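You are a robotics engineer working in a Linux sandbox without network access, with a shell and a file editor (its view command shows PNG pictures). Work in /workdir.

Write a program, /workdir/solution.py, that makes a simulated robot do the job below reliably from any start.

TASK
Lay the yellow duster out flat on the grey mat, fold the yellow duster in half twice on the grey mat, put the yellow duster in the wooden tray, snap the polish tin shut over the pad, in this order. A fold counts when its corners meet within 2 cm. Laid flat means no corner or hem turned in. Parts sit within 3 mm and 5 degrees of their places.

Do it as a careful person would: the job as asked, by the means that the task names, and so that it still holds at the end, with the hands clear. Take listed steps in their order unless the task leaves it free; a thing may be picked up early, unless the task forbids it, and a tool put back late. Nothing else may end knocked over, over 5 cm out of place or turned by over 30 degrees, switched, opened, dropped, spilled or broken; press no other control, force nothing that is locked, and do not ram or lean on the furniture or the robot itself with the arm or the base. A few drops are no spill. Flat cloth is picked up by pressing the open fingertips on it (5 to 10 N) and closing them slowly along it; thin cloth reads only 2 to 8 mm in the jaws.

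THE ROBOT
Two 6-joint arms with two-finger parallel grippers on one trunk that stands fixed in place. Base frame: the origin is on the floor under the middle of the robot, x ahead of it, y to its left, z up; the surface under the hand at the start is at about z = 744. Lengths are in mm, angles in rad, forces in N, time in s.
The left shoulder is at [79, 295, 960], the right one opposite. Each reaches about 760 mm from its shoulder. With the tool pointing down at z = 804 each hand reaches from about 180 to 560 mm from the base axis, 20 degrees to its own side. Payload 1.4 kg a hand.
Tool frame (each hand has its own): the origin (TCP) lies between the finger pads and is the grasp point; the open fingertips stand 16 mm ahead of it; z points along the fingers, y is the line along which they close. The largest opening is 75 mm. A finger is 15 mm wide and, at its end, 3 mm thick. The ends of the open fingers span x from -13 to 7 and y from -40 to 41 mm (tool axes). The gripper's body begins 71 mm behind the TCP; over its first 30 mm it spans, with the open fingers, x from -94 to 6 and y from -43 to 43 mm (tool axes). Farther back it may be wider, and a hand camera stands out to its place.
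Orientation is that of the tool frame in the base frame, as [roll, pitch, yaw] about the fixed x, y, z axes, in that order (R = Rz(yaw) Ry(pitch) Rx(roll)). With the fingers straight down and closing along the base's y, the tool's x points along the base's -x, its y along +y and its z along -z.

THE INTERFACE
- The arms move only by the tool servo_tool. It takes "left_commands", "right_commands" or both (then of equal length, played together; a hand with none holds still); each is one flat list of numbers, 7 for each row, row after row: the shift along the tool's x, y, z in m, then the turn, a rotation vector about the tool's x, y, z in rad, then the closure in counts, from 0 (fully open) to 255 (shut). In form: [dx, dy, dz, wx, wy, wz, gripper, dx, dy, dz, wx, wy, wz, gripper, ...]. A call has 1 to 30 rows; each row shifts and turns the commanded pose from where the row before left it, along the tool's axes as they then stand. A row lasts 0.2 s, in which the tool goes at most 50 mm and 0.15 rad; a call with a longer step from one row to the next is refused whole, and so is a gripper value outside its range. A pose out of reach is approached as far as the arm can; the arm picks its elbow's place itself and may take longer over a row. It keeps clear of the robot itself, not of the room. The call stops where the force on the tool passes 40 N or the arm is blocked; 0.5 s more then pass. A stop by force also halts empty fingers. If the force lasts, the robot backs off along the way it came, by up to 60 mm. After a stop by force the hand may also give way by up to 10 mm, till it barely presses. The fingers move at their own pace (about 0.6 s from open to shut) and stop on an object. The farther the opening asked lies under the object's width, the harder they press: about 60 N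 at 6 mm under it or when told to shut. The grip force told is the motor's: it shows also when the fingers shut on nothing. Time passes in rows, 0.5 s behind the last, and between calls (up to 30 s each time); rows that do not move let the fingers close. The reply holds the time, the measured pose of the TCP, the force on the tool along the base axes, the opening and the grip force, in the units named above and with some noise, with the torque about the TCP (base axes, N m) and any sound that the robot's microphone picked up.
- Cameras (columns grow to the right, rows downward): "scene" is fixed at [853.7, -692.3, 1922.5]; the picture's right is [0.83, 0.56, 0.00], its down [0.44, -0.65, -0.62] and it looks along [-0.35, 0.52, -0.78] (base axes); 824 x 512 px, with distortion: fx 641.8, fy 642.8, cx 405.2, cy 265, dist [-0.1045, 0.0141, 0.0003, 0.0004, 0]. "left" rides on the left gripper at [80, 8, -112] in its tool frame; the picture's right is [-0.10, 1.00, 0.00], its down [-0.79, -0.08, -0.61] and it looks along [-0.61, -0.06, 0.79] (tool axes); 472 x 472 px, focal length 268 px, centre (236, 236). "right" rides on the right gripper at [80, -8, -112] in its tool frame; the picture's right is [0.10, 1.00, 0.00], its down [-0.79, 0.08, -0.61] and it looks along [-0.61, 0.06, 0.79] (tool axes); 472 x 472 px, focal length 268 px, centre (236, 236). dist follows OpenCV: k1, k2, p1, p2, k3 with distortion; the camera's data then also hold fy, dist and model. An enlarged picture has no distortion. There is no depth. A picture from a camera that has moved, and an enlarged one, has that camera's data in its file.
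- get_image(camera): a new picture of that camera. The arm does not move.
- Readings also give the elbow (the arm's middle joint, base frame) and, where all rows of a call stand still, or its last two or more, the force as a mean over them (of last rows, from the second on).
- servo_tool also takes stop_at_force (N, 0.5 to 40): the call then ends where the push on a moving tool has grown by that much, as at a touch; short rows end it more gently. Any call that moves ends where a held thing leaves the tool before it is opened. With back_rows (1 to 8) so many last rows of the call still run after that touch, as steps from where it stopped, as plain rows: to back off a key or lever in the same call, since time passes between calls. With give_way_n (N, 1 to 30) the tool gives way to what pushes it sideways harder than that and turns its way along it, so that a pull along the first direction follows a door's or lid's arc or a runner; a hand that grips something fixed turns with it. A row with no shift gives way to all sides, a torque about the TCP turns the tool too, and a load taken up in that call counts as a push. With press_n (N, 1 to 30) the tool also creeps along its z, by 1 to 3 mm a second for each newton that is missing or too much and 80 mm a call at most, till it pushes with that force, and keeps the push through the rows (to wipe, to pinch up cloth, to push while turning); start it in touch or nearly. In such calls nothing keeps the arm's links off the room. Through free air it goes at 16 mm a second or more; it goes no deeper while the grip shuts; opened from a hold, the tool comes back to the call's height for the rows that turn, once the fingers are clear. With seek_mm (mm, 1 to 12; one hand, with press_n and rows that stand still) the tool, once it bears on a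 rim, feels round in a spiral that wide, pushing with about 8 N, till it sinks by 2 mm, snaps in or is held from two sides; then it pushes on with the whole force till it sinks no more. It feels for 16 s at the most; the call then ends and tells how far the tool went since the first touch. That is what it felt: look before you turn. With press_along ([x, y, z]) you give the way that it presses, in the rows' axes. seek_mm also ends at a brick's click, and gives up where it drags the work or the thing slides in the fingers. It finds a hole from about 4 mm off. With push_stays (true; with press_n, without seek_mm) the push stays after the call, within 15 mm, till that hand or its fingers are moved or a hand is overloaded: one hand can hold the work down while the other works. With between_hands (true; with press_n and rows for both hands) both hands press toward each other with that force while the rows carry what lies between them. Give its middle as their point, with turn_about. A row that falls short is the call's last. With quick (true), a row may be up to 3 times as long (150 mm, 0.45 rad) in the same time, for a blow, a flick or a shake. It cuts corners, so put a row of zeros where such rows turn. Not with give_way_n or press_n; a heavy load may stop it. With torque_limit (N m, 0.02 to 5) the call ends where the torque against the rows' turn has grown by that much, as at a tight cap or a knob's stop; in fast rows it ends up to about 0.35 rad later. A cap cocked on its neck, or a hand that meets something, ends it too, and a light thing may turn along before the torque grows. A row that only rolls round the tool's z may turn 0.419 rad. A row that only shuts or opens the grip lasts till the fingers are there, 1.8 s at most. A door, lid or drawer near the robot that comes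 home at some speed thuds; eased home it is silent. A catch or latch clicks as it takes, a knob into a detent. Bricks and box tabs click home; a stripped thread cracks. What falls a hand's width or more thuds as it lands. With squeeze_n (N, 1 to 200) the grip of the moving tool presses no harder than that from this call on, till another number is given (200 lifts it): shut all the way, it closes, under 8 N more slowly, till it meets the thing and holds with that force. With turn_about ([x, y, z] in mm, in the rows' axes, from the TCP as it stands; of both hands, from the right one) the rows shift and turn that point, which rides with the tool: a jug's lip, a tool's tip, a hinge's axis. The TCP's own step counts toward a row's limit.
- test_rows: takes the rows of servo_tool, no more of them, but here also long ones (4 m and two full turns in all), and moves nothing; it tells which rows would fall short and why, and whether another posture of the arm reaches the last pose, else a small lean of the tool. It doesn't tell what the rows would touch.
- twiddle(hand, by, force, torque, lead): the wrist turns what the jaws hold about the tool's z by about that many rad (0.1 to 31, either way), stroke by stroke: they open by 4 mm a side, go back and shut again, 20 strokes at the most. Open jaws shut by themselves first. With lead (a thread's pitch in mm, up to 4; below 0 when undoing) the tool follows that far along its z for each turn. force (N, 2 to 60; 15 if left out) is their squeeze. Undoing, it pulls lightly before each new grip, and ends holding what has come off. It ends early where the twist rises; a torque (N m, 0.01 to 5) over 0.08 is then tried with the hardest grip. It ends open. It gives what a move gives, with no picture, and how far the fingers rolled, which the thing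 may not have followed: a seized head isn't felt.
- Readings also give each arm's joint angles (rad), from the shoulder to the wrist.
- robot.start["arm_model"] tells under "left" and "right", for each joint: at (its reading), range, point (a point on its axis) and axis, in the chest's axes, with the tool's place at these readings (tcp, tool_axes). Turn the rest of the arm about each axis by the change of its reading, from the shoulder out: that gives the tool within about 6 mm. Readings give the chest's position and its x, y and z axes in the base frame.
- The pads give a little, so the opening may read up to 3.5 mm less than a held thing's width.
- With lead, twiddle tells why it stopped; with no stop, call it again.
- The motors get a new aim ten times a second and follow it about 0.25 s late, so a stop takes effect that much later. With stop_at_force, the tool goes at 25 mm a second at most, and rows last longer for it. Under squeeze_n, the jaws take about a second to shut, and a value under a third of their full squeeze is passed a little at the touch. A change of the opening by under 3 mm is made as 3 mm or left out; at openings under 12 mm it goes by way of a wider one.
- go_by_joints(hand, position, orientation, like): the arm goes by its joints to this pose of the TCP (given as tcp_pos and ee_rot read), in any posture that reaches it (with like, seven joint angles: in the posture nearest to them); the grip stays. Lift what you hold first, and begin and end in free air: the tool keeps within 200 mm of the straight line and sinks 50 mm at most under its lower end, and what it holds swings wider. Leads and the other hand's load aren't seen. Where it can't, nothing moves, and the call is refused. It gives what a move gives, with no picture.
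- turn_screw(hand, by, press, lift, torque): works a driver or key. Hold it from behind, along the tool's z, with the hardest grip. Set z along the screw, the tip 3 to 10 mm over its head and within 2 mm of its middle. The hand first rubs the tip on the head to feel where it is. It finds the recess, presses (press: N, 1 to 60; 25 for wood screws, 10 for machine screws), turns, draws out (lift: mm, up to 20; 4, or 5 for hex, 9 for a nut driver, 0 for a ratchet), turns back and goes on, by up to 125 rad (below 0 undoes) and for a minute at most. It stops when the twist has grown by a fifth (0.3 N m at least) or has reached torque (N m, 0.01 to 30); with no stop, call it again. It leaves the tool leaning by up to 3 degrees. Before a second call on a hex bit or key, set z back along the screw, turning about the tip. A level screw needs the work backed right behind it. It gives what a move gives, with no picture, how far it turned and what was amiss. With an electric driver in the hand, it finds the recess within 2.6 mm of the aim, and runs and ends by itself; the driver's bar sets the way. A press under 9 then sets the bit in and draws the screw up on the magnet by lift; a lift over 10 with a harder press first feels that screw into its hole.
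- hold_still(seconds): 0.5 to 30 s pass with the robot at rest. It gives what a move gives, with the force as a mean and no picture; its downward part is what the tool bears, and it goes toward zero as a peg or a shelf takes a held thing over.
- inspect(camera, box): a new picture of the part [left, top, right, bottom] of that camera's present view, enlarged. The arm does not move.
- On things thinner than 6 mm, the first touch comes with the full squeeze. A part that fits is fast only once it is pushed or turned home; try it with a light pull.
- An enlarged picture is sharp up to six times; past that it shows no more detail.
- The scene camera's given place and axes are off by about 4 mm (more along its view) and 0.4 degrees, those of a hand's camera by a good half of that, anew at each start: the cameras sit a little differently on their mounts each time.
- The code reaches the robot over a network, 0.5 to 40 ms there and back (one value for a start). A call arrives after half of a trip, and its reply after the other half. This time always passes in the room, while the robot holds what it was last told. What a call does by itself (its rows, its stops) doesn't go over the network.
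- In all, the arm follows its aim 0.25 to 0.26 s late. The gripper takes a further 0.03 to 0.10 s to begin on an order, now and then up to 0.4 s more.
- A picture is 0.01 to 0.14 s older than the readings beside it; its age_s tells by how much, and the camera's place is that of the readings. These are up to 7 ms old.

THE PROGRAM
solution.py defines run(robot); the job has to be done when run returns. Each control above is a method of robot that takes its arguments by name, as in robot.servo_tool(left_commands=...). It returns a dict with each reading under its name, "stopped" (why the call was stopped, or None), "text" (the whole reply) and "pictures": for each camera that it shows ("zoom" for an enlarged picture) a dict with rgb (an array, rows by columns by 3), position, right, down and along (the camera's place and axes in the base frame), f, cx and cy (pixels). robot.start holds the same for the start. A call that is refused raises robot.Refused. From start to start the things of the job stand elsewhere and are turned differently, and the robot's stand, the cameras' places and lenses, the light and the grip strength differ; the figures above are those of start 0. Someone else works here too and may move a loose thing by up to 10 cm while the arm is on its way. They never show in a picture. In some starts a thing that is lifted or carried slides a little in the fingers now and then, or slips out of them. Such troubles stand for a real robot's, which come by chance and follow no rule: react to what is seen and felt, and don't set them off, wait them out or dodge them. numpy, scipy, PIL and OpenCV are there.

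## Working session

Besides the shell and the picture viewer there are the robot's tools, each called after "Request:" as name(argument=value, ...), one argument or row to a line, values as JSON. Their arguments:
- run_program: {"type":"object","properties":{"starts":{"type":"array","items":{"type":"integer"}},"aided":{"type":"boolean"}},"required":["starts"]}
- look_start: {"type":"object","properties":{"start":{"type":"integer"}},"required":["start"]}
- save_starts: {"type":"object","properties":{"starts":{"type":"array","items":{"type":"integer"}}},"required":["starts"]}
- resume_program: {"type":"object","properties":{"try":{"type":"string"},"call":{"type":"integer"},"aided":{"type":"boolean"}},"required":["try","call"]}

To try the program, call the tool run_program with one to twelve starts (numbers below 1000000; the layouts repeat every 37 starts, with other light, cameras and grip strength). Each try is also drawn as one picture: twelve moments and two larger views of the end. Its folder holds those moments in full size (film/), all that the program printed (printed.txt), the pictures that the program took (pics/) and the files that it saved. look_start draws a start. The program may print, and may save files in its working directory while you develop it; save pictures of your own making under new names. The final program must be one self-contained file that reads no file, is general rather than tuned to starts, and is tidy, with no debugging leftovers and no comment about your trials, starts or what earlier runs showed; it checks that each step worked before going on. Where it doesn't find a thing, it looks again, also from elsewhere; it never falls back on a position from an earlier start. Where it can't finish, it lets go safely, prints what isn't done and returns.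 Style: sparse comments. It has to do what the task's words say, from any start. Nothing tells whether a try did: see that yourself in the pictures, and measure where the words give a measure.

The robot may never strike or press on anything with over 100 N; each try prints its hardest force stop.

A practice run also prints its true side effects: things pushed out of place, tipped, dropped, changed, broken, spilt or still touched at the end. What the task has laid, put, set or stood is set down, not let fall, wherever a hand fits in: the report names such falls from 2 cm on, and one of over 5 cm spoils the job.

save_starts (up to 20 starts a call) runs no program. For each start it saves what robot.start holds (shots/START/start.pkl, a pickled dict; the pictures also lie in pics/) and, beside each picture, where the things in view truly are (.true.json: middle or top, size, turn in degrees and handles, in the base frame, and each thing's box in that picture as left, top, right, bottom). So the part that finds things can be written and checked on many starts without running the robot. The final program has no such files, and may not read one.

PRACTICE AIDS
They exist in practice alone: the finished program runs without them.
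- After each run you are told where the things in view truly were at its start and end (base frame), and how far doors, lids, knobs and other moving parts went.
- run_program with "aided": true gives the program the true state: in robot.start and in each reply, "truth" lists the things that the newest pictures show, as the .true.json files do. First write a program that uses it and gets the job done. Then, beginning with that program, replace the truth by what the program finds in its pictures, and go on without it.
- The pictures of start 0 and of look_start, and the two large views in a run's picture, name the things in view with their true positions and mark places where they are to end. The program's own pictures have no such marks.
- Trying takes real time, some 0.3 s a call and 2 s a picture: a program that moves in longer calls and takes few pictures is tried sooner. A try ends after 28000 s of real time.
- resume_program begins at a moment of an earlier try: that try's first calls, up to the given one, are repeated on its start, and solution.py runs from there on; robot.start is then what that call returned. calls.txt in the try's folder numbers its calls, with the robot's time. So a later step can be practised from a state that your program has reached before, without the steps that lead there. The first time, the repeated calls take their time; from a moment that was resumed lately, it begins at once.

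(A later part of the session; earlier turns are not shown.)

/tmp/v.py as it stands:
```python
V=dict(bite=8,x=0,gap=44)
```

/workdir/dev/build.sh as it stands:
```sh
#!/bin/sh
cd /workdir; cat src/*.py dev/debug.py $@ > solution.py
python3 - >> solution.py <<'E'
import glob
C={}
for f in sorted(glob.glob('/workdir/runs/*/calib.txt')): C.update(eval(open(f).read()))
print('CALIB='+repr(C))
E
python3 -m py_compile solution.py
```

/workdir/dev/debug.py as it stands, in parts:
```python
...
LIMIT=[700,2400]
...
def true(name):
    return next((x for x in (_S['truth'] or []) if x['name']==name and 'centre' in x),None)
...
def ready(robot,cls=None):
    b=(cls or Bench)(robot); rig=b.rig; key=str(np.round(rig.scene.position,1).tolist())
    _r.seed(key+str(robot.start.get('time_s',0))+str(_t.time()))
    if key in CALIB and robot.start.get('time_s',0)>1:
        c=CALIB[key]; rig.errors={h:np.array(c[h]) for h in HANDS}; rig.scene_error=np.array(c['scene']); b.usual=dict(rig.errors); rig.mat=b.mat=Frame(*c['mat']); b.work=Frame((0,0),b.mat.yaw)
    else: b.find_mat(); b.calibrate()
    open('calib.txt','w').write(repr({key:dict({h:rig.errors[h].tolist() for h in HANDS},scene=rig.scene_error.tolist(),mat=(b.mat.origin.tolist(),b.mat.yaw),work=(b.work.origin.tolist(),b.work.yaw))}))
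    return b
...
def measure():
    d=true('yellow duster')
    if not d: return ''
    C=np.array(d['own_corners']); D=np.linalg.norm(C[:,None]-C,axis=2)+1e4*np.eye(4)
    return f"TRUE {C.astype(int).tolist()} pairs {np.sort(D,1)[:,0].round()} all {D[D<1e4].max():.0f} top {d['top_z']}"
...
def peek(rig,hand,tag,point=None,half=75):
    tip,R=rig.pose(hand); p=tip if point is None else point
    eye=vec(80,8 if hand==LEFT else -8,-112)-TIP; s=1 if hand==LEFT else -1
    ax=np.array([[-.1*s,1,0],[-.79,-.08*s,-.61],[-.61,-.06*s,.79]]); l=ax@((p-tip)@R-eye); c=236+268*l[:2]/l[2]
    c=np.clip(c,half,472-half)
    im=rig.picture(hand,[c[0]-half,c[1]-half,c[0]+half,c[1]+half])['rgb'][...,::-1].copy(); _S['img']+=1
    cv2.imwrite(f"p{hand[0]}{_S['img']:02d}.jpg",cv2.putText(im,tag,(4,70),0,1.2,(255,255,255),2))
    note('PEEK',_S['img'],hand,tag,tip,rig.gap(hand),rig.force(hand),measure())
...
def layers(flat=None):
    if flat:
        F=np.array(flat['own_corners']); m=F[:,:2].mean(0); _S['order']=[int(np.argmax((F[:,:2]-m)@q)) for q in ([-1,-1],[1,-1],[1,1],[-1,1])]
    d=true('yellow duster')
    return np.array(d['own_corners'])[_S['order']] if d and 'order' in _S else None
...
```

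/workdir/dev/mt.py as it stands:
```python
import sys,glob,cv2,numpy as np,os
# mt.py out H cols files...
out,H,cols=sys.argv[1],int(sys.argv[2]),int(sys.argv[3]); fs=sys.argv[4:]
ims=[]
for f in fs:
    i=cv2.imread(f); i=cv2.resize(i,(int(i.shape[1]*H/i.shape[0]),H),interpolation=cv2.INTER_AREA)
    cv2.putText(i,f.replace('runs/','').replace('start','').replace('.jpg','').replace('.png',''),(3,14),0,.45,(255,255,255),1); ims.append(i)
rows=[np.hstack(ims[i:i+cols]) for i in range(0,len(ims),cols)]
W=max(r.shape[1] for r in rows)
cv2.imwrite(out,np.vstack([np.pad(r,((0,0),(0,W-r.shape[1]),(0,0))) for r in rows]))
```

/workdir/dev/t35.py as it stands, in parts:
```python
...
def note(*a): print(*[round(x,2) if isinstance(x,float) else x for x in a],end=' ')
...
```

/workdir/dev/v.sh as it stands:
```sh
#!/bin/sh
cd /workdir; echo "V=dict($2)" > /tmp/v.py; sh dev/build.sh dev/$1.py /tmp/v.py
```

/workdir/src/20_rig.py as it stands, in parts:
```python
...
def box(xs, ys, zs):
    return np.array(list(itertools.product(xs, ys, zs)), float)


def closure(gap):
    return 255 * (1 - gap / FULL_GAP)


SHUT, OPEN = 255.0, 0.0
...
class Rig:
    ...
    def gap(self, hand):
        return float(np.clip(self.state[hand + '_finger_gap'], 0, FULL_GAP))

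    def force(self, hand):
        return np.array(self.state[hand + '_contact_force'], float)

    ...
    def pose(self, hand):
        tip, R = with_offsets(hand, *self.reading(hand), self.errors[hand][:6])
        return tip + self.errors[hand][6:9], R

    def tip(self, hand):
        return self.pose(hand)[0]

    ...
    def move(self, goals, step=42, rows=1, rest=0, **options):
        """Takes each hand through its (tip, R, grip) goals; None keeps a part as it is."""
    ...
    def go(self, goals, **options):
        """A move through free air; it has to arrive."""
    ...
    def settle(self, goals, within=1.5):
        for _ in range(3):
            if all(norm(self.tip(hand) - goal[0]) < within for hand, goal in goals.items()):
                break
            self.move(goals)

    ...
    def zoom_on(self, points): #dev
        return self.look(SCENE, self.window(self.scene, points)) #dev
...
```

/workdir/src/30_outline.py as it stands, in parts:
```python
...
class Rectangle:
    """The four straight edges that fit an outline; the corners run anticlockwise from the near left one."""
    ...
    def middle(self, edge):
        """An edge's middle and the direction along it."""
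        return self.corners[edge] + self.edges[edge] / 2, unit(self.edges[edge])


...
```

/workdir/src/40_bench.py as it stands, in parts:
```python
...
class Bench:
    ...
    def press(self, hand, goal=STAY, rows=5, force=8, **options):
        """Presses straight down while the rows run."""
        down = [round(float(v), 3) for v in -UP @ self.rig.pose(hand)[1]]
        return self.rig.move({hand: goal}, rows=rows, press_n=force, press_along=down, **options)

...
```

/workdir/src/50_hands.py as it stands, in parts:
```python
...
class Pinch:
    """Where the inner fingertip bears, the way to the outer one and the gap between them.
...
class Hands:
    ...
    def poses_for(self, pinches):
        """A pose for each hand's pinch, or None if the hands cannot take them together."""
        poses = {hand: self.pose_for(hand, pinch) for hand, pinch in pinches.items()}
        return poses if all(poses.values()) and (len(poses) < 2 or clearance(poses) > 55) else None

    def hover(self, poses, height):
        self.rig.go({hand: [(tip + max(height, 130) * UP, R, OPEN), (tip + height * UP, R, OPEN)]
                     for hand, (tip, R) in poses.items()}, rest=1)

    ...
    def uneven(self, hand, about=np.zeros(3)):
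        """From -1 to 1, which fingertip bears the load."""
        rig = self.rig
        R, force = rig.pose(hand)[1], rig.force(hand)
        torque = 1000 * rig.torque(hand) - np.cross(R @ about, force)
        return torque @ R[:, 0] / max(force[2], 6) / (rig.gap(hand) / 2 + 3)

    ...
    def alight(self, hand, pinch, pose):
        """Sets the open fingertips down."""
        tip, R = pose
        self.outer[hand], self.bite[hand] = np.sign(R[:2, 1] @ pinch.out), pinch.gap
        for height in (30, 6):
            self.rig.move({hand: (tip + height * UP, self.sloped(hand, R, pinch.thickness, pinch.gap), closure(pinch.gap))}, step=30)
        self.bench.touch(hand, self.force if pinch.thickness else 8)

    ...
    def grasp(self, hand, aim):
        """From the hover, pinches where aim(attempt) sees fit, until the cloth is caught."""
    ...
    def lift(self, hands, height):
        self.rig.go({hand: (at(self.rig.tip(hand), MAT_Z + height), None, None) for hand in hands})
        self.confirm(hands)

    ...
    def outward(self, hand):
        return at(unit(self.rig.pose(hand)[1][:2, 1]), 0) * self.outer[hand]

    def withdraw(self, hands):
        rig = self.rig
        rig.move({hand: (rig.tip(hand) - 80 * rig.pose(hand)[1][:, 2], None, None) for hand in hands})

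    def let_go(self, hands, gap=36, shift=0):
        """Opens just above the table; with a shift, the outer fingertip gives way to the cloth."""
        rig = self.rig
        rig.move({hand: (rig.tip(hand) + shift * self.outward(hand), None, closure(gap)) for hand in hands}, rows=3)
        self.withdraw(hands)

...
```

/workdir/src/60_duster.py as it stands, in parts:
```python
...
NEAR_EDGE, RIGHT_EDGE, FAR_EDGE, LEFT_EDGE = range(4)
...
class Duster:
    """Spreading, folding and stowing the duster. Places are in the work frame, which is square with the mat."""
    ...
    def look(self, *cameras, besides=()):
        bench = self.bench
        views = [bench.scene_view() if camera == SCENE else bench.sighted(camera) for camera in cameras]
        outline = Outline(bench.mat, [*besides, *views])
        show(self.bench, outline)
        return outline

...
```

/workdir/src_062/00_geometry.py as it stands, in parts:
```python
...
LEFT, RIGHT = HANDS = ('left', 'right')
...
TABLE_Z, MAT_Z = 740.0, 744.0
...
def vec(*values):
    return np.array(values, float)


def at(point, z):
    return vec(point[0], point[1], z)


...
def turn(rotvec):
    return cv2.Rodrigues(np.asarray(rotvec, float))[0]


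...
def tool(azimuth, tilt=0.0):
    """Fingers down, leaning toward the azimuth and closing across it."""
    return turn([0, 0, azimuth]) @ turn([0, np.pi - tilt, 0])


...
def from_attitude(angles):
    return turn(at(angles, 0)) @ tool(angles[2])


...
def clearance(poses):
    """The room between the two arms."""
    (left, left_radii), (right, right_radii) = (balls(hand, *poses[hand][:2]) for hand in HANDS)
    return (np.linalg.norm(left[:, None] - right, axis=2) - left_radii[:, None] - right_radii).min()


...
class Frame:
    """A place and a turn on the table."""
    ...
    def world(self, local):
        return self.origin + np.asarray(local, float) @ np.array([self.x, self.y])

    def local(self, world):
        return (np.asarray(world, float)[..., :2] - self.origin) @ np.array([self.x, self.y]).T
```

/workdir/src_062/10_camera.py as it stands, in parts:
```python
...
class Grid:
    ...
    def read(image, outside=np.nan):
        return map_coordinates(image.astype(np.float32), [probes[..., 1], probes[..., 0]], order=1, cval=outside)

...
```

View /tmp/a.png

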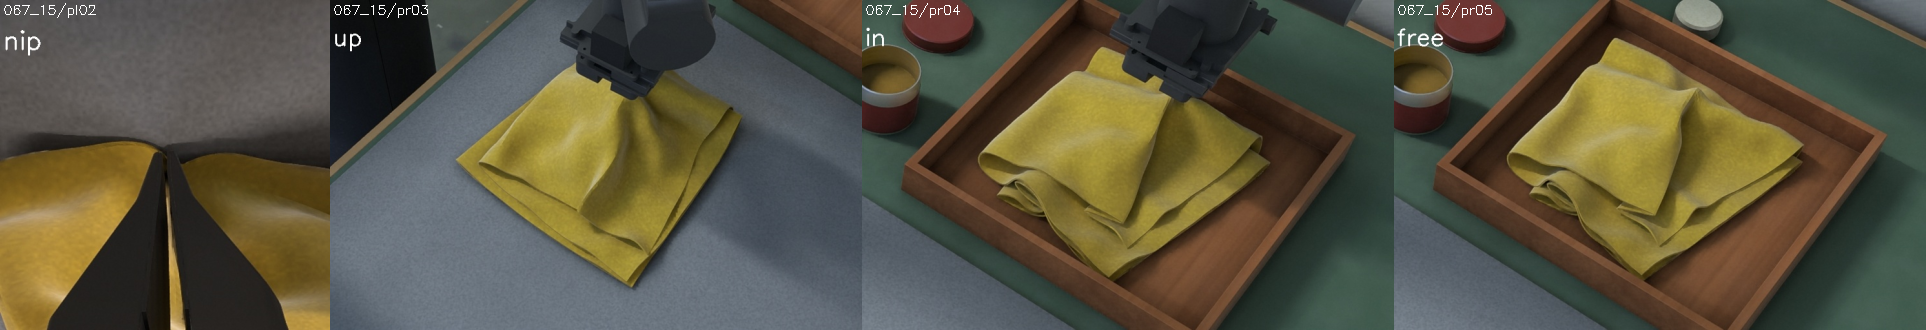

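```bash
cd /workdir; cat > dev/x17.py <<'E'
def state(tag,frame):
    L=layers(); d=np.c_[frame.local(L)-frame.local(L[0]),L[:,2]-L[0,2]][1:]
    note('STATE',tag,*d.round().astype(int).tolist(),L[0].round(),measure().split('pairs')[1])
def side(rig,tag,t,h=100):
    v=rig.zoom_on([t+d for d in box((-h,h),(-h,h),(-10,30))]); _S['img']+=1
    cv2.imwrite(f"p{_S['img']:02d}.jpg",cv2.putText(v.rgb[...,::-1].copy(),tag,(4,70),0,1.2,(255,255,255),2))
def setup(robot):
    LIMIT[:]=[300,600]
    b=ready(robot); rig=b.rig; d=Duster(b); hands=d.hands; hands.force=V.get('force',12)
    outline=d.look(LEFT)
    C=np.array(true('yellow duster')['own_corners']); i=int(C[:,2].argmin()); w=1 if C[(i+1)%4,2]<C[(i-1)%4,2] else -1
    _S['order']=[(i+w*k)%4 for k in range(4)]
    pack=Rectangle(outline,b.work); F=Frame((0,0),pack.yaw)
    note('V',V); state('before',F)
    return b,rig,d,hands,pack,F,Frame(b.mat.world((15,395)),b.mat.yaw),Frame(pack.middle(LEFT_EDGE)[0],pack.yaw)
def main(robot):
    b,rig,d,hands,pack,F,tray,K=setup(robot)
    bite=V['bite']
    pinch=Pinch(K.world((0,-bite)),K.y,bite+11,thickness=5,play=.1)
    hands.hover(hands.poses_for({LEFT:pinch}),70)
    hands.grasp(LEFT,lambda _:pinch); state('nipped',F)
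    t=rig.tip(LEFT)
    rig.go({LEFT:[(t+at(-y*K.y,z),None,None) for y,z in V['way']]},step=15)
    side(rig,'back',at(K.origin,755),70); state('back',F)
    rig.move({LEFT:(None,None,closure(44))},rows=4); rig.go({LEFT:(rig.tip(LEFT)+vec(-30,0,110),None,None)})
    side(rig,'lip',at(K.origin,755),70); state('lip',F)
    b2=V['b2']
    pinch=Pinch(K.world((0,-b2)),K.y,V['g2'],thickness=5,play=.1)
    hands.hover(hands.poses_for({LEFT:pinch}),70)
    hands.grasp(LEFT,lambda _:pinch); state('nipped',F); peek(rig,LEFT,'nip',half=110)
    R=turn([0,0,tray.yaw-pack.yaw])@rig.pose(LEFT)[1]
    hands.lift([LEFT],50); side(rig,'up',at(pack.centre,750)); state('up',F)
    stops=[(20,-165,55),(19,-120,75),(12,-70,72),(5,-10,48),(2,35,28),(0,100-b2,13)]
    rig.go({LEFT:[(at(tray.world((x-7,y)),MAT_Z+h),R,None) for x,y,h in stops]},step=30)
    note('GAP',rig.gap(LEFT)); state('in',F)
    hands.let_go([LEFT],40,14); rig.go({LEFT:(rig.tip(LEFT)+[-100,0,150],None,None)}); side(rig,'free',at(tray.origin,750)); state('free',F)
E
cat > dev/r.sh <<'E'
cd /workdir; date; r=$(ls -d runs/[01]*_start* | tail -1); grep -h "^V \|^STATE\|^NIP\|Error\|Setback\|^GAP\|^XX" $r/log.txt | cut -c1-150; python3 dev/mt.py /tmp/a.png 330 ${1:-3} $(ls $r/p*.jpg | sed 's/.*\([0-9][0-9]\).jpg/\1 &/' | sort | cut -d' ' -f2)
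E
sh dev/v.sh x17 "bite=22,way=[(5,20),(25,38),(45,30)],b2=50,g2=58"
```

```text
(no output)
```

Request:
resume_program(
  try="052_start15",
  call=319,
  aided=true,
)

```text
start 15: the program ran to its end; ended at 460 s after 38 calls; force stops 0; side effects: none; picture: runs/068_start15/film.png
truly, at the start (base frame, mm): yellow duster middle [360.0, 55.0, 767.0], its own corners [[322.0, 95.0, 747.0], [271.0, 5.0, 756.0], [354.0, 44.0, 780.0], [456.0, 149.0, 754.0]], 23% lying open; grey mat top [495.0, -125.0, 744.0], turned -90.0 degrees; wooden tray top [510.0, 270.0, 746.0], turned -90.0 degrees; polish tin middle [332.0, 205.0, 763.0], turned 170.0 degrees; round pad middle [455.0, 428.0, 748.0], turned -88.0 degrees; polish tin lid middle [314.0, 307.0, 746.0], turned 12.0 degrees; wooden tray middle [510.0, 270.0, 755.0], turned -90.0 degrees
truly, at the end (base frame, mm): yellow duster middle [505.0, 257.0, 751.0], its own corners [[589.0, 167.0, 749.0], [588.0, 173.0, 753.0], [593.0, 189.0, 755.0], [589.0, 166.0, 747.0]], 25% lying open; grey mat top [495.0, -125.0, 744.0], turned -90.0 degrees; wooden tray top [510.0, 270.0, 746.0], turned -90.0 degrees; polish tin middle [332.0, 205.0, 763.0], turned 170.0 degrees; round pad middle [455.0, 428.0, 748.0], turned -88.0 degrees; polish tin lid middle [314.0, 307.0, 746.0], turned 12.0 degrees; wooden tray middle [510.0, 270.0, 755.0], turned -90.0 degrees; left chest side middle [495.0, -505.0, 813.0], turned -90.0 degrees; chest cover board middle [345.0, -565.0, 757.0], turned -90.0 degrees; chest partition middle [495.0, -565.0, 796.0], turned -90.0 degrees; right chest side middle [495.0, -625.0, 813.0], turned -90.0 degrees; board holder middle [520.0, -565.0, 751.0],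 turned -90.0 degrees; chest backboard middle [576.0, -565.0, 789.0], turned -90.0 degrees
```

```bash
sh /workdir/dev/r.sh
```

```text
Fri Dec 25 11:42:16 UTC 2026
V {'bite': 22, 'way': [(5, 20), (25, 38), (45, 30)], 'b2': 50, 'g2': 58}
STATE before [1, 0, 2] [-3, 0, 3] [0, 6, 6] [ 504. -137.  745.]  [2. 4. 7. 2.] all 9 top 760.0
NIP left => 1.9 at [407.3  16.7] err [-0.9 -1.5 -2.3] att [ 0.4 -2.8  8.4]
STATE nipped [1, 0, 2] [-3, -1, 3] [0, 9, 7] [ 504. -136.  745.]  [ 2.  4. 10.  2.] all 11 top 762.0
STATE back [1, 0, 2] [-3, -1, 3] [0, 8, 6] [ 504. -136.  745.]  [2. 4. 9. 2.] all 10 top 790.0
STATE lip [1, 0, 2] [-3, -1, 3] [0, 9, 7] [ 504. -136.  745.]  [ 2.  4. 10.  2.] all 11 top 765.0
NIP left => 8.1 at [409.5   1.3] err [-0.6  0.5 -2.3] att [ 0.4 -2.8  8.4]
STATE nipped [2, 0, 2] [-3, -1, 4] [1, 13, 7] [ 504. -134.  745.]  [ 3.  5. 14.  3.] all 15 top 782.0
STATE up [2, 0, 2] [-3, -1, 4] [1, 13, 7] [ 504. -134.  745.]  [ 3.  5. 14.  3.] all 15 top 813.0
GAP 6.2
STATE in [1, 0, 2] [0, 6, 6] [8, 22, 8] [589. 167. 747.]  [ 2.  7. 18.  2.] all 25 top 791.0
STATE free [0, 1, 2] [0, 7, 6] [7, 22, 8] [589. 166. 747.]  [ 2.  7. 17.  2.] all 25 top 774.0
```

View /tmp/a.png

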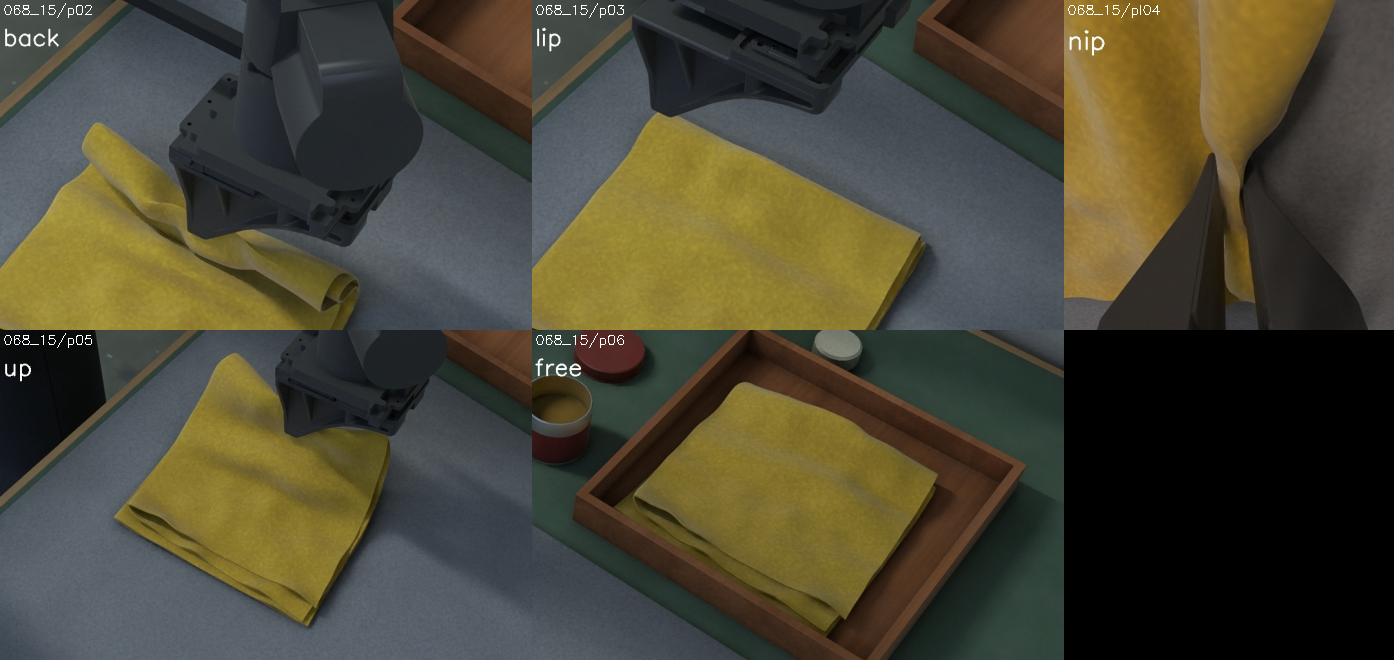

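```bash
cd /workdir; python3 - <<'E'
s=open('dev/x17.py').read()
a=s.index("    hands.lift([LEFT],50)"); b=s.index("    note('GAP'")
s=s[:a]+"""    t=tray.local(rig.tip(LEFT)); note('XX start',t)
    H=V.get('H',38)
    stops=[(t[0]*.8,t[1]+25,16),(t[0]*.45,-185,H-8),(5,-150,H),(3,-100,H),(0,-60,H-8),(0,-20,22),(0,15,16),(0,100-b2,12)]
    for x,y,h in stops:
        rig.go({LEFT:(at(tray.world((x-7,y)),MAT_Z+h),R,None)},step=30); state(f'{y:.0f} {rig.tip(LEFT)[2]-MAT_Z:.0f} {rig.gap(LEFT)}',F)
        if y in (-100,-20): side(rig,str(y),rig.tip(LEFT)*[1,1,0]+[0,-60,755],110)
"""+s[b:]
s=s.replace("    side(rig,'back',at(K.origin,755),70); state('back',F)\n","")
open('dev/x17.py','w').write(s)
E
sh dev/v.sh x17 "bite=22,way=[(5,20),(25,38),(50,30),(58,18)],b2=46,g2=56"
```

```text
(no output)
```

Request:
resume_program(
  try="052_start15",
  call=319,
  aided=true,
)

```text
start 15: the program ran to its end; ended at 461 s after 43 calls; force stops 0; side effects: none; picture: runs/069_start15/film.png
truly, at the start (base frame, mm): yellow duster middle [360.0, 55.0, 767.0], its own corners [[322.0, 95.0, 747.0], [271.0, 5.0, 756.0], [354.0, 44.0, 780.0], [456.0, 149.0, 754.0]], 23% lying open; grey mat top [495.0, -125.0, 744.0], turned -90.0 degrees; wooden tray top [510.0, 270.0, 746.0], turned -90.0 degrees; polish tin middle [332.0, 205.0, 763.0], turned 170.0 degrees; round pad middle [455.0, 428.0, 748.0], turned -88.0 degrees; polish tin lid middle [314.0, 307.0, 746.0], turned 12.0 degrees; wooden tray middle [510.0, 270.0, 755.0], turned -90.0 degrees
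truly, at the end (base frame, mm): yellow duster middle [501.0, 252.0, 751.0], its own corners [[574.0, 158.0, 766.0], [567.0, 158.0, 771.0], [586.0, 186.0, 754.0], [574.0, 158.0, 764.0]], 26% lying open; grey mat top [495.0, -125.0, 744.0], turned -90.0 degrees; wooden tray top [510.0, 270.0, 746.0], turned -90.0 degrees; polish tin middle [332.0, 205.0, 763.0], turned 170.0 degrees; round pad middle [455.0, 428.0, 748.0], turned -88.0 degrees; polish tin lid middle [314.0, 307.0, 746.0], turned 12.0 degrees; wooden tray middle [510.0, 270.0, 755.0], turned -90.0 degrees; left chest side middle [495.0, -505.0, 813.0], turned -90.0 degrees; chest cover board middle [345.0, -565.0, 757.0], turned -90.0 degrees; chest partition middle [495.0, -565.0, 796.0], turned -90.0 degrees; right chest side middle [495.0, -625.0, 813.0], turned -90.0 degrees; board holder middle [520.0, -565.0, 751.0], turned -90.0 degrees; chest backboard middle [576.0, -565.0, 789.0], turned -90.0 degrees
```

```bash
sh /workdir/dev/r.sh
```

```text
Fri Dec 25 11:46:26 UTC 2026
V {'bite': 22, 'way': [(5, 20), (25, 38), (50, 30), (58, 18)], 'b2': 46, 'g2': 56}
STATE before [1, 0, 2] [-3, 0, 3] [0, 6, 6] [ 504. -137.  745.]  [2. 4. 7. 2.] all 9 top 760.0
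NIP left => 1.9 at [407.2  16.6] err [-0.8 -1.1 -2.2] att [ 0.4 -2.8  8.4]
STATE nipped [1, 0, 1] [-4, 0, 5] [1, 17, 8] [ 504. -136.  745.]  [ 1.  6. 18.  1.] all 19 top 763.0
STATE lip [1, -1, 2] [-4, -4, 4] [3, 13, 7] [ 506. -140.  745.]  [ 2.  5. 15.  2.] all 18 top 766.0
NIP left => 6.5 at [409.1   4.2] err [-0.5  0.3 -2.3] att [ 0.4 -2.8  8.4]
STATE nipped [1, 0, 2] [-4, -2, 5] [2, 14, 8] [ 505. -138.  745.]  [ 2.  7. 15.  2.] all 18 top 773.0
XX start [-108.4 -294.8]
STATE -270 10 2.2 [1, 0, 2] [-4, -2, 5] [3, 15, 8] [ 504. -142.  745.]  [ 2.  7. 16.  2.] all 19 top 773.0
STATE -185 29 2.2 [1, 0, 2] [-4, 1, 6] [14, 26, 8] [507. -83. 745.]  [ 2.  6. 30.  2.] all 31 top 792.0
STATE -150 40 2.2 [1, 0, 2] [-4, 2, 6] [19, 24, 8] [529. -51. 745.]  [ 2.  6. 30.  2.] all 31 top 804.0
STATE -100 36 2.2 [1, 0, 2] [-4, 1, 6] [14, 29, 7] [561.   0. 745.]  [ 2.  6. 33.  2.] all 34 top 800.0
STATE -60 30 2.2 [1, 0, 2] [-4, 0, 6] [12, 29, 7] [570.  47. 745.]  [ 2.  6. 32.  2.] all 34 top 794.0
STATE -20 24 2.2 [1, 0, 2] [-4, 0, 6] [15, 28, 18] [574.  90. 745.]  [ 2.  6. 35.  2.] all 37 top 789.0
STATE 15 16 2.2 [3, -3, 14] [-3, -3, 19] [15, 26, 17] [577. 131. 758.]  [ 8.  8. 32. 15.] all 35 top 791.0
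STATE 54 11 2.2 [0, 0, 2] [-7, 1, 6] [16, 27, -10] [574. 158. 764.]  [ 2.  8. 33.  2.] all 38 top 776.0
GAP 2.2
STATE in [0, 0, 2] [-7, 1, 6] [16, 27, -10] [574. 158. 764.]  [ 2.  8. 33.  2.] all 38 top 776.0
STATE free [0, 0, 2] [-7, 1, 7] [16, 26, -10] [574. 158. 764.]  [ 2.  9. 32.  2.] all 38 top 771.0
```

View /tmp/a.png

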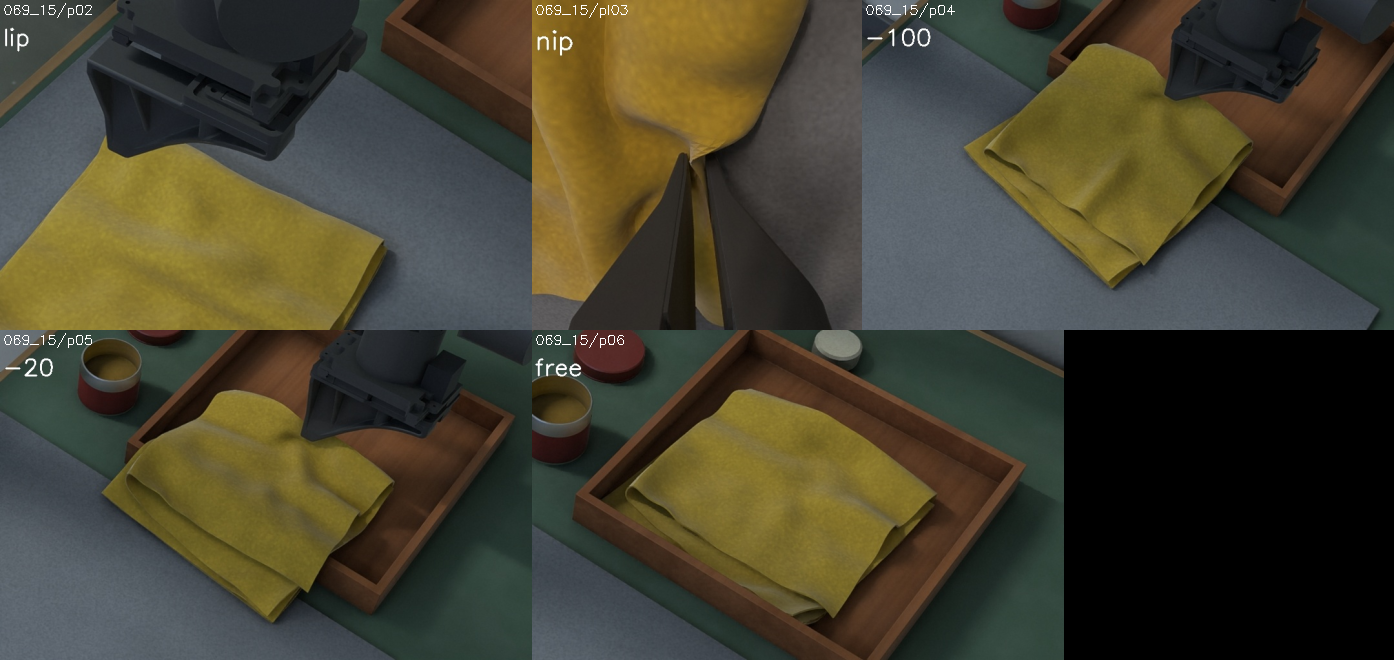

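```bash
cd /workdir; python3 - <<'E'
s=open('dev/x17.py').read()
s=s[:s.index('def main')]+'''def main(robot):
    b,rig,d,hands,pack,F,tray,K=setup(robot)
    bite=22; xr,xl=V['xr'],V['xl']
    def leaning(y,x=0): return from_attitude(vec(*K.world((y,x))-K.origin,K.yaw))
    rig.go({LEFT:(at(K.world((xl,150)),MAT_Z+170),leaning(-.3),closure(V['g']))})
    pinch=Pinch(K.world((xr,-bite)),K.y,bite+11,thickness=5,play=.1)
    hands.hover(hands.poses_for({RIGHT:pinch}),70)
    hands.grasp(RIGHT,lambda _:pinch); state('nipped',F)
    t=rig.tip(RIGHT); back,up=V['to']; L=V.get('lean',1.05)
    rig.go({RIGHT:[(t+at(-y*K.y,z),leaning(l),None) for y,z,l in ((2,up*.45,.3),(back*.5,up*.85,.7),(back,up,L))]},step=15,rest=1)
    side(rig,'back',at(K.origin,755),90); state('back',F)
    fl=V.get('fl',.25); y=V['y']; R=leaning(-fl)
    end=at(K.world((xl,-y)),MAT_Z+V.get('z',12))
    rig.go({LEFT:[(end-h*R[:,2],R,None) for h in (110,70)]},rest=1)
    peek(rig,LEFT,'over',end,half=150)
    rig.go({LEFT:(end,R,None)},step=25); rig.settle({LEFT:(end,R,None)})
    note('XX clear',clearance({h:rig.pose(h) for h in HANDS}),rig.tip(LEFT)-end,rig.force(LEFT))
    peek(rig,LEFT,'down',half=150); state('down',F)
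    rig.move({LEFT:(None,None,SHUT)},rows=6,squeeze_n=V.get('sq',15)); note('GAP',rig.gap(LEFT)); state('shut',F)
    rig.move({RIGHT:(None,None,closure(16))},rows=3); hands.withdraw([RIGHT]); rig.go({RIGHT:(rig.tip(RIGHT)+vec(-50,-150,100),leaning(.3),None)})
    peek(rig,LEFT,'held',half=150); state('held',F)
    R=tool(tray.yaw)
    t=tray.local(rig.tip(LEFT)); note('XX start',t)
    H=V.get('H',45)
    stops=[(t[0]*.8,t[1]+25,20),(t[0]*.35,-185,H-8),(15,-150,H),(10,-100,H+5),(5,-60,H),(0,-20,32),(0,15,24),(0,104-y,14)]
    for x,y,h in stops:
        rig.go({LEFT:(at(tray.world((x-7+xl,y)),MAT_Z+h),R,None)},step=30); state(f'{y:.0f} {rig.tip(LEFT)[2]-MAT_Z:.0f} {rig.gap(LEFT)}',F)
        if y in (-100,): side(rig,str(y),rig.tip(LEFT)*[1,1,0]+[0,-60,755],110)
    rig.move({LEFT:(rig.tip(LEFT)+at(20*tray.y,4),None,closure(56))},rows=4,squeeze_n=200); hands.withdraw([LEFT])
    rig.go({LEFT:(rig.tip(LEFT)+[-100,0,100],None,None)}); side(rig,'free',at(tray.origin,750)); state('free',F)
'''
open('dev/x18.py','w').write(s)
E
sh dev/v.sh x18 "xr=62,xl=-5,to=(22,48),y=42,g=56"
```

```text
(no output)
```

Request:
resume_program(
  try="052_start15",
  call=319,
  aided=true,
)

```text
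start 15: the program ran to its end; ended at 459 s after 36 calls; force stops 0; side effects: none; picture: runs/070_start15/film.png
truly, at the start (base frame, mm): yellow duster middle [360.0, 55.0, 767.0], its own corners [[322.0, 95.0, 747.0], [271.0, 5.0, 756.0], [354.0, 44.0, 780.0], [456.0, 149.0, 754.0]], 23% lying open; grey mat top [495.0, -125.0, 744.0], turned -90.0 degrees; wooden tray top [510.0, 270.0, 746.0], turned -90.0 degrees; polish tin middle [332.0, 205.0, 763.0], turned 170.0 degrees; round pad middle [455.0, 428.0, 748.0], turned -88.0 degrees; polish tin lid middle [314.0, 307.0, 746.0], turned 12.0 degrees; wooden tray middle [510.0, 270.0, 755.0], turned -90.0 degrees
truly, at the end (base frame, mm): yellow duster middle [507.0, 286.0, 750.0], its own corners [[579.0, 190.0, 748.0], [576.0, 189.0, 751.0], [590.0, 203.0, 756.0], [578.0, 189.0, 747.0]], 26% lying open; grey mat top [495.0, -125.0, 744.0], turned -90.0 degrees; wooden tray top [510.0, 270.0, 746.0], turned -90.0 degrees; polish tin middle [332.0, 205.0, 763.0], turned 170.0 degrees; round pad middle [455.0, 428.0, 748.0], turned -88.0 degrees; polish tin lid middle [314.0, 307.0, 746.0], turned 12.0 degrees; wooden tray middle [510.0, 270.0, 755.0], turned -90.0 degrees; left chest side middle [495.0, -505.0, 813.0], turned -90.0 degrees; chest partition middle [495.0, -565.0, 796.0], turned -90.0 degrees; board holder middle [520.0, -565.0, 751.0], turned -90.0 degrees; chest cover board middle [345.0, -565.0, 757.0], turned -90.0 degrees; chest backboard middle [576.0, -565.0, 789.0], turned -90.0 degrees; right chest side middle [495.0, -625.0, 813.0], turned -90.0 degrees
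```

```bash
sh /workdir/dev/r.sh
```

```text
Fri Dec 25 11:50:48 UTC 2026
V {'xr': 62, 'xl': -5, 'to': (22, 48), 'y': 42, 'g': 56}
STATE before [1, 0, 2] [-3, 0, 3] [0, 6, 6] [ 504. -137.  745.]  [2. 4. 7. 2.] all 9 top 760.0
NIP right => 2.2 at [473.5  26.4] err [-1.7 -0.8 -1.2] att [  1.7 -11.3   8.4]
STATE nipped [1, 0, 1] [-3, 0, 5] [14, 23, 9] [ 504. -137.  745.]  [ 1.  6. 28.  1.] all 28 top 763.0
STATE back [1, -1, 1] [-3, 0, 5] [12, 22, 11] [ 504. -137.  745.]  [ 2.  6. 27.  2.] all 28 top 793.0
XX clear 2.72 [ 0.5 -0.2 -1.1] [-0.2 -0.2 -0.3]
STATE down [1, -1, 1] [-3, 0, 5] [12, 22, 11] [ 504. -137.  745.]  [ 2.  6. 27.  2.] all 28 top 792.0
GAP 4.7
STATE shut [1, 0, 2] [-4, 1, 5] [12, 21, 10] [ 504. -140.  745.]  [ 2.  6. 26.  2.] all 27 top 795.0
STATE held [1, -1, 2] [-4, 0, 5] [13, 20, 10] [ 504. -140.  745.]  [ 2.  6. 26.  2.] all 27 top 794.0
XX start [-108.  -286.9]
STATE -262 22 4.7 [1, -1, 2] [-4, 1, 4] [16, 19, 9] [ 494. -126.  745.]  [ 2.  5. 26.  2.] all 27 top 808.0
STATE -185 36 4.7 [2, 0, 2] [-3, 1, 4] [20, 15, 9] [515. -57. 745.]  [ 3.  5. 25.  3.] all 27 top 821.0
STATE -150 46 4.7 [1, -1, 2] [-3, 1, 4] [21, 12, 10] [555. -19. 745.]  [ 2.  5. 25.  2.] all 27 top 830.0
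STATE -100 47 4.7 [1, 0, 2] [-4, 2, 4] [17, 17, 10] [582.  35. 745.]  [ 2.  5. 24.  2.] all 26 top 831.0
STATE -60 45 4.7 [1, 0, 2] [-4, 1, 3] [16, 17, 4] [584.  77. 745.]  [ 2.  5. 23.  2.] all 26 top 831.0
STATE -20 32 4.7 [1, -5, 9] [-2, -7, 13] [14, 4, 34] [585. 132. 747.]  [ 5.  5. 28. 10.] all 37 top 819.0
STATE 15 25 4.7 [0, 0, 2] [-3, -1, 5] [13, 5, -4] [576. 156. 773.]  [ 2.  4. 14.  2.] all 19 top 810.0
STATE 62 17 4.7 [1, 1, 1] [-2, 0, 4] [14, 12, 9] [578. 189. 747.]  [ 2.  4. 19.  2.] all 21 top 803.0
STATE free [1, 1, 1] [-2, 0, 4] [14, 12, 9] [578. 189. 747.]  [ 2.  4. 19.  2.] all 21 top 765.0
```

View /tmp/a.png

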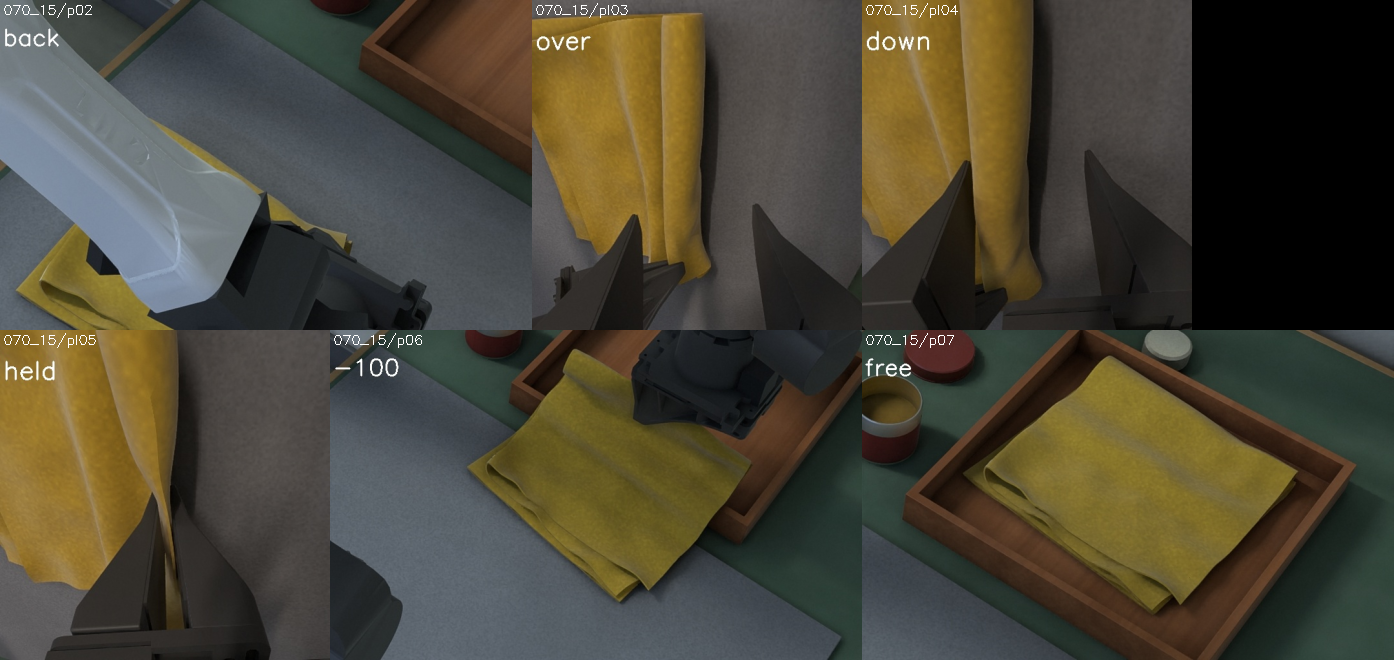

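```bash
cd /workdir; sed -n '/STATE before/,/STATE nipped/p' runs/070_start15/log.txt | cut -c1-150; echo; sed -n '/STATE before/,/STATE nipped/p' runs/069_start15/log.txt | cut -c1-150;  echo; sed -n '/STATE before/,/STATE nipped/p' runs/068_start15/log.txt | cut -c1-150
```

```text
STATE before [1, 0, 2] [-3, 0, 3] [0, 6, 6] [ 504. -137.  745.]  [2. 4. 7. 2.] all 9 top 760.0
  #3 servo_tool t=419.7 w=3 6  l[369, 183, 935] F[0, -1, 1] g56.4
  #4 servo_tool t=422.8 w=5 13  r[461, 26, 836] F[0, 0, 0] g74.7
  #5 servo_tool t=423.7 w=6 2  r[461, 32, 796] F[1, 1, 0] g32.9
  #6 servo_tool t=424.5 w=7 1  r[459, 31, 771] F[0, -1, 2] g32.9
  #7 servo_tool t=426.0 w=13 5 {'press_n': 12} r[459, 30, 764] F[-1, 0, 13] g32.9
   uneven -0.45 slope -5.68 outer 0.45 5.68
  #8 servo_tool t=427.3 w=19 4 {'press_n': 12} r[461, 29, 763] F[0, 2, 13] g27.0
   gather 27.0 lead 3.0 lag 1.06 slope 5.92 outer -0.3
  #9 servo_tool t=428.6 w=25 4 {'press_n': 12} r[462, 24, 763] F[0, 4, 13] g18.6
   gather 18.6 lead 3.53 lag 0.6 slope 7.25 outer -1.05
  #10 servo_tool t=430.1 w=30 4 {'press_n': 12} r[463, 26, 766] F[-2, -1, 4] g11.5 stopped in row 4 (right hand): the held thing left the tool; the co
   gather 11.5 lead 3.83 lag 5.37 slope 6.97 outer 0.16
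  #11 servo_tool t=431.4 w=34 4 {'press_n': 12} r[466, 22, 764] F[-1, 5, 12] g2.2
   gather 2.2 lead 6.0 lag 6.39 slope 6.22 outer -1.46
NIP right => 2.2 at [473.5  26.4] err [-1.7 -0.8 -1.2] att [  1.7 -11.3   8.4]
STATE nipped [1, 0, 1] [-3, 0, 5] [14, 23, 9] [ 504. -137.  745.]  [ 1.  6. 28.  1.] all 28 top 763.0

STATE before [1, 0, 2] [-3, 0, 3] [0, 6, 6] [ 504. -137.  745.]  [2. 4. 7. 2.] all 9 top 760.0
  #3 servo_tool t=420.1 w=3 8  l[396, 28, 836] F[0, -1, 1] g75.0
  #4 servo_tool t=421.1 w=3 2  l[396, 28, 792] F[0, 0, 0] g32.9
  #5 servo_tool t=421.8 w=4 1  l[397, 28, 772] F[0, 0, 1] g32.9
  #6 servo_tool t=423.4 w=6 5 {'press_n': 12} l[396, 27, 763] F[2, 2, 14] g32.9
   uneven -1.09 slope -8.53 outer 1.09 8.53
  #7 servo_tool t=424.3 w=8 2 {'press_n': 12} l[396, 26, 763] F[0, 2, 12] g32.9
   uneven -0.85 slope -7.74 outer 0.85 7.74
  #8 servo_tool t=425.2 w=10 2 {'press_n': 12} l[396, 26, 762] F[0, 3, 11] g32.9
   uneven -0.67 slope -6.54 outer 0.67 6.54
  #9 servo_tool t=426.1 w=12 2 {'press_n': 12} l[396, 26, 762] F[-1, 2, 12] g32.9
   uneven -0.26 slope -5.12 outer 0.26 5.12
  #10 servo_tool t=427.5 w=15 4 {'press_n': 12} l[395, 22, 762] F[-2, 4, 11] g25.7
   gather 25.7 lead 3.0 lag -0.45 slope 5.37 outer -1.07
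  #11 servo_tool t=428.8 w=18 4 {'press_n': 12} l[395, 23, 762] F[1, 4, 14] g20.1
   gather 20.1 lead 2.77 lag 3.08 slope 7.39 outer 0.22
  #12 servo_tool t=429.6 w=20 4 {'press_n': 12} l[396, 23, 764] F[0, 1, 2] g19.5 stopped in row 2 (left hand): the held thing left the tool; the comma
   gather 19.5 lead 4.32 lag 3.25 slope 7.5 outer -0.03
  #13 servo_tool t=430.9 w=24 4 {'press_n': 12} l[394, 14, 762] F[-1, 5, 12] g1.9
   gather 1.9 lead 5.94 lag 2.83 slope 7.28 outer -1.38
NIP left => 1.9 at [407.2  16.6] err [-0.8 -1.1 -2.2] att [ 0.4 -2.8  8.4]
STATE nipped [1, 0, 1] [-4, 0, 5] [1, 17, 8] [ 504. -136.  745.]  [ 1.  6. 18.  1.] all 19 top 763.0

STATE before [1, 0, 2] [-3, 0, 3] [0, 6, 6] [ 504. -137.  745.]  [2. 4. 7. 2.] all 9 top 760.0
  #3 servo_tool t=420.1 w=3 8  l[396, 28, 836] F[-1, -1, 1] g75.0
  #4 servo_tool t=421.0 w=3 2  l[396, 28, 792] F[0, 0, 0] g32.9
  #5 servo_tool t=421.9 w=4 1  l[398, 27, 772] F[0, 0, 0] g32.9
  #6 servo_tool t=423.4 w=9 5 {'press_n': 12} l[396, 26, 763] F[2, 1, 14] g32.9
   uneven -1.1 slope -8.31 outer 1.1 8.31
  #7 servo_tool t=424.3 w=11 2 {'press_n': 12} l[396, 26, 763] F[0, 2, 12] g32.9
   uneven -0.91 slope -7.63 outer 0.91 7.63
  #8 servo_tool t=425.3 w=13 2 {'press_n': 12} l[396, 26, 762] F[0, 3, 12] g32.9
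   uneven -0.71 slope -6.21 outer 0.71 6.21
  #9 servo_tool t=426.2 w=16 2 {'press_n': 12} l[396, 25, 762] F[-1, 3, 10] g32.9
   uneven -0.14 slope -4.86 outer 0.14 4.86
  #10 servo_tool t=427.5 w=20 4 {'press_n': 12} l[396, 22, 762] F[-1, 3, 12] g25.7
   gather 25.7 lead 3.0 lag 0.1 slope 5.16 outer -1.08
  #11 servo_tool t=428.9 w=24 4 {'press_n': 12} l[395, 23, 762] F[0, 5, 14] g20.1
   gather 20.1 lead 3.05 lag 3.26 slope 7.14 outer 0.0
  #12 servo_tool t=430.3 w=29 4 {'press_n': 12} l[395, 12, 762] F[1, 4, 13] g14.3
   gather 14.3 lead 4.68 lag -4.82 slope 8.72 outer -0.52
  #13 servo_tool t=431.8 w=34 4 {'press_n': 12} l[395, 9, 764] F[0, 1, 3] g6.2 stopped in row 3 (left hand): the held thing left the tool; the command
   gather 6.2 lead 2.27 lag -4.05 slope 9.15 outer 0.08
  #14 servo_tool t=432.7 w=36 1  l[396, 8, 764] F[0, 1, 2] g1.9
NIP left => 1.9 at [407.3  16.7] err [-0.9 -1.5 -2.3] att [ 0.4 -2.8  8.4]
STATE nipped [1, 0, 2] [-3, -1, 3] [0, 9, 7] [ 504. -136.  745.]  [ 2.  4. 10.  2.] all 11 top 762.0
```

```bash
cd /workdir; python3 - <<'E'
s=open('dev/x18.py').read()
a=s.index("    pinch=Pinch(K.world((xr"); b=s.index("    t=rig.tip(RIGHT); back")
s=s[:a]+"""    bite=V.get('bite',22); pinch=Pinch(K.world((xr,-bite)),K.y,bite+9,play=.1)
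    poses=hands.poses_for({RIGHT:pinch}); hands.hover(poses,70)
    hands.alight(RIGHT,pinch,poses[RIGHT]); t0=rig.tip(RIGHT); note('XX touch',t0-poses[RIGHT][0],hands.uneven(RIGHT),rig.force(RIGHT))
    out=hands.outward(RIGHT); lead=V.get('lead',5)
    for gap in (20,10,0):
        lag=(pinch.gap-max(gap,3))/2+(rig.tip(RIGHT)-t0)@out
        goals=[(rig.tip(RIGHT)-lead*out,None,None),(rig.tip(RIGHT)-(lead+lag)*out,None,closure(gap))]
        if V.get('f'): b.press(RIGHT,goals,rows=2,force=V['f'])
        else: rig.move({RIGHT:goals},rows=2)
        lag=(pinch.gap-rig.gap(RIGHT))/2+(rig.tip(RIGHT)-t0)@out
        state(f"gap {rig.gap(RIGHT)} lag {lag:.1f} d {(rig.tip(RIGHT)-t0).round()} F {rig.force(RIGHT).round()} {bool(rig.state['stopped'])}",F)
        lead=np.clip(lead+.7*(lag+2),0,7)
    rig.move({RIGHT:(None,None,SHUT)}); state(f'nipped {rig.gap(RIGHT)}',F)
"""+s[b:]
s=s.replace("state(f'{y:.0f} {rig.tip(LEFT)[2]-MAT_Z:.0f} {rig.gap(LEFT)}',F)","y in (-100,15) and state(f'{y:.0f} {rig.tip(LEFT)[2]-MAT_Z:.0f} {rig.gap(LEFT)}',F)")
open('dev/x18.py','w').write(s)
E
sh dev/v.sh x18 "xr=-58,xl=8,to=(22,48),y=42,g=56"
```

```text
(no output)
```

Request:
resume_program(
  try="052_start15",
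  call=319,
  aided=true,
)

```text
start 15: the program ran to its end; ended at 459 s after 35 calls; force stops 0; side effects: none; picture: runs/071_start15/film.png
truly, at the start (base frame, mm): yellow duster middle [360.0, 55.0, 767.0], its own corners [[322.0, 95.0, 747.0], [271.0, 5.0, 756.0], [354.0, 44.0, 780.0], [456.0, 149.0, 754.0]], 23% lying open; grey mat top [495.0, -125.0, 744.0], turned -90.0 degrees; wooden tray top [510.0, 270.0, 746.0], turned -90.0 degrees; polish tin middle [332.0, 205.0, 763.0], turned 170.0 degrees; round pad middle [455.0, 428.0, 748.0], turned -88.0 degrees; polish tin lid middle [314.0, 307.0, 746.0], turned 12.0 degrees; wooden tray middle [510.0, 270.0, 755.0], turned -90.0 degrees
truly, at the end (base frame, mm): yellow duster middle [496.0, 282.0, 750.0], its own corners [[586.0, 201.0, 748.0], [581.0, 198.0, 752.0], [582.0, 202.0, 754.0], [584.0, 200.0, 747.0]], 25% lying open; grey mat top [495.0, -125.0, 744.0], turned -90.0 degrees; wooden tray top [510.0, 270.0, 746.0], turned -90.0 degrees; polish tin middle [332.0, 205.0, 763.0], turned 170.0 degrees; round pad middle [455.0, 428.0, 748.0], turned -88.0 degrees; polish tin lid middle [314.0, 307.0, 746.0], turned 12.0 degrees; wooden tray middle [510.0, 270.0, 755.0], turned -90.0 degrees; left chest side middle [495.0, -505.0, 813.0], turned -90.0 degrees; chest cover board middle [345.0, -565.0, 757.0], turned -90.0 degrees; chest partition middle [495.0, -565.0, 796.0], turned -90.0 degrees; board holder middle [520.0, -565.0, 751.0], turned -90.0 degrees; right chest side middle [495.0, -625.0, 813.0], turned -90.0 degrees; chest backboard middle [576.0, -565.0, 789.0], turned -90.0 degrees
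```

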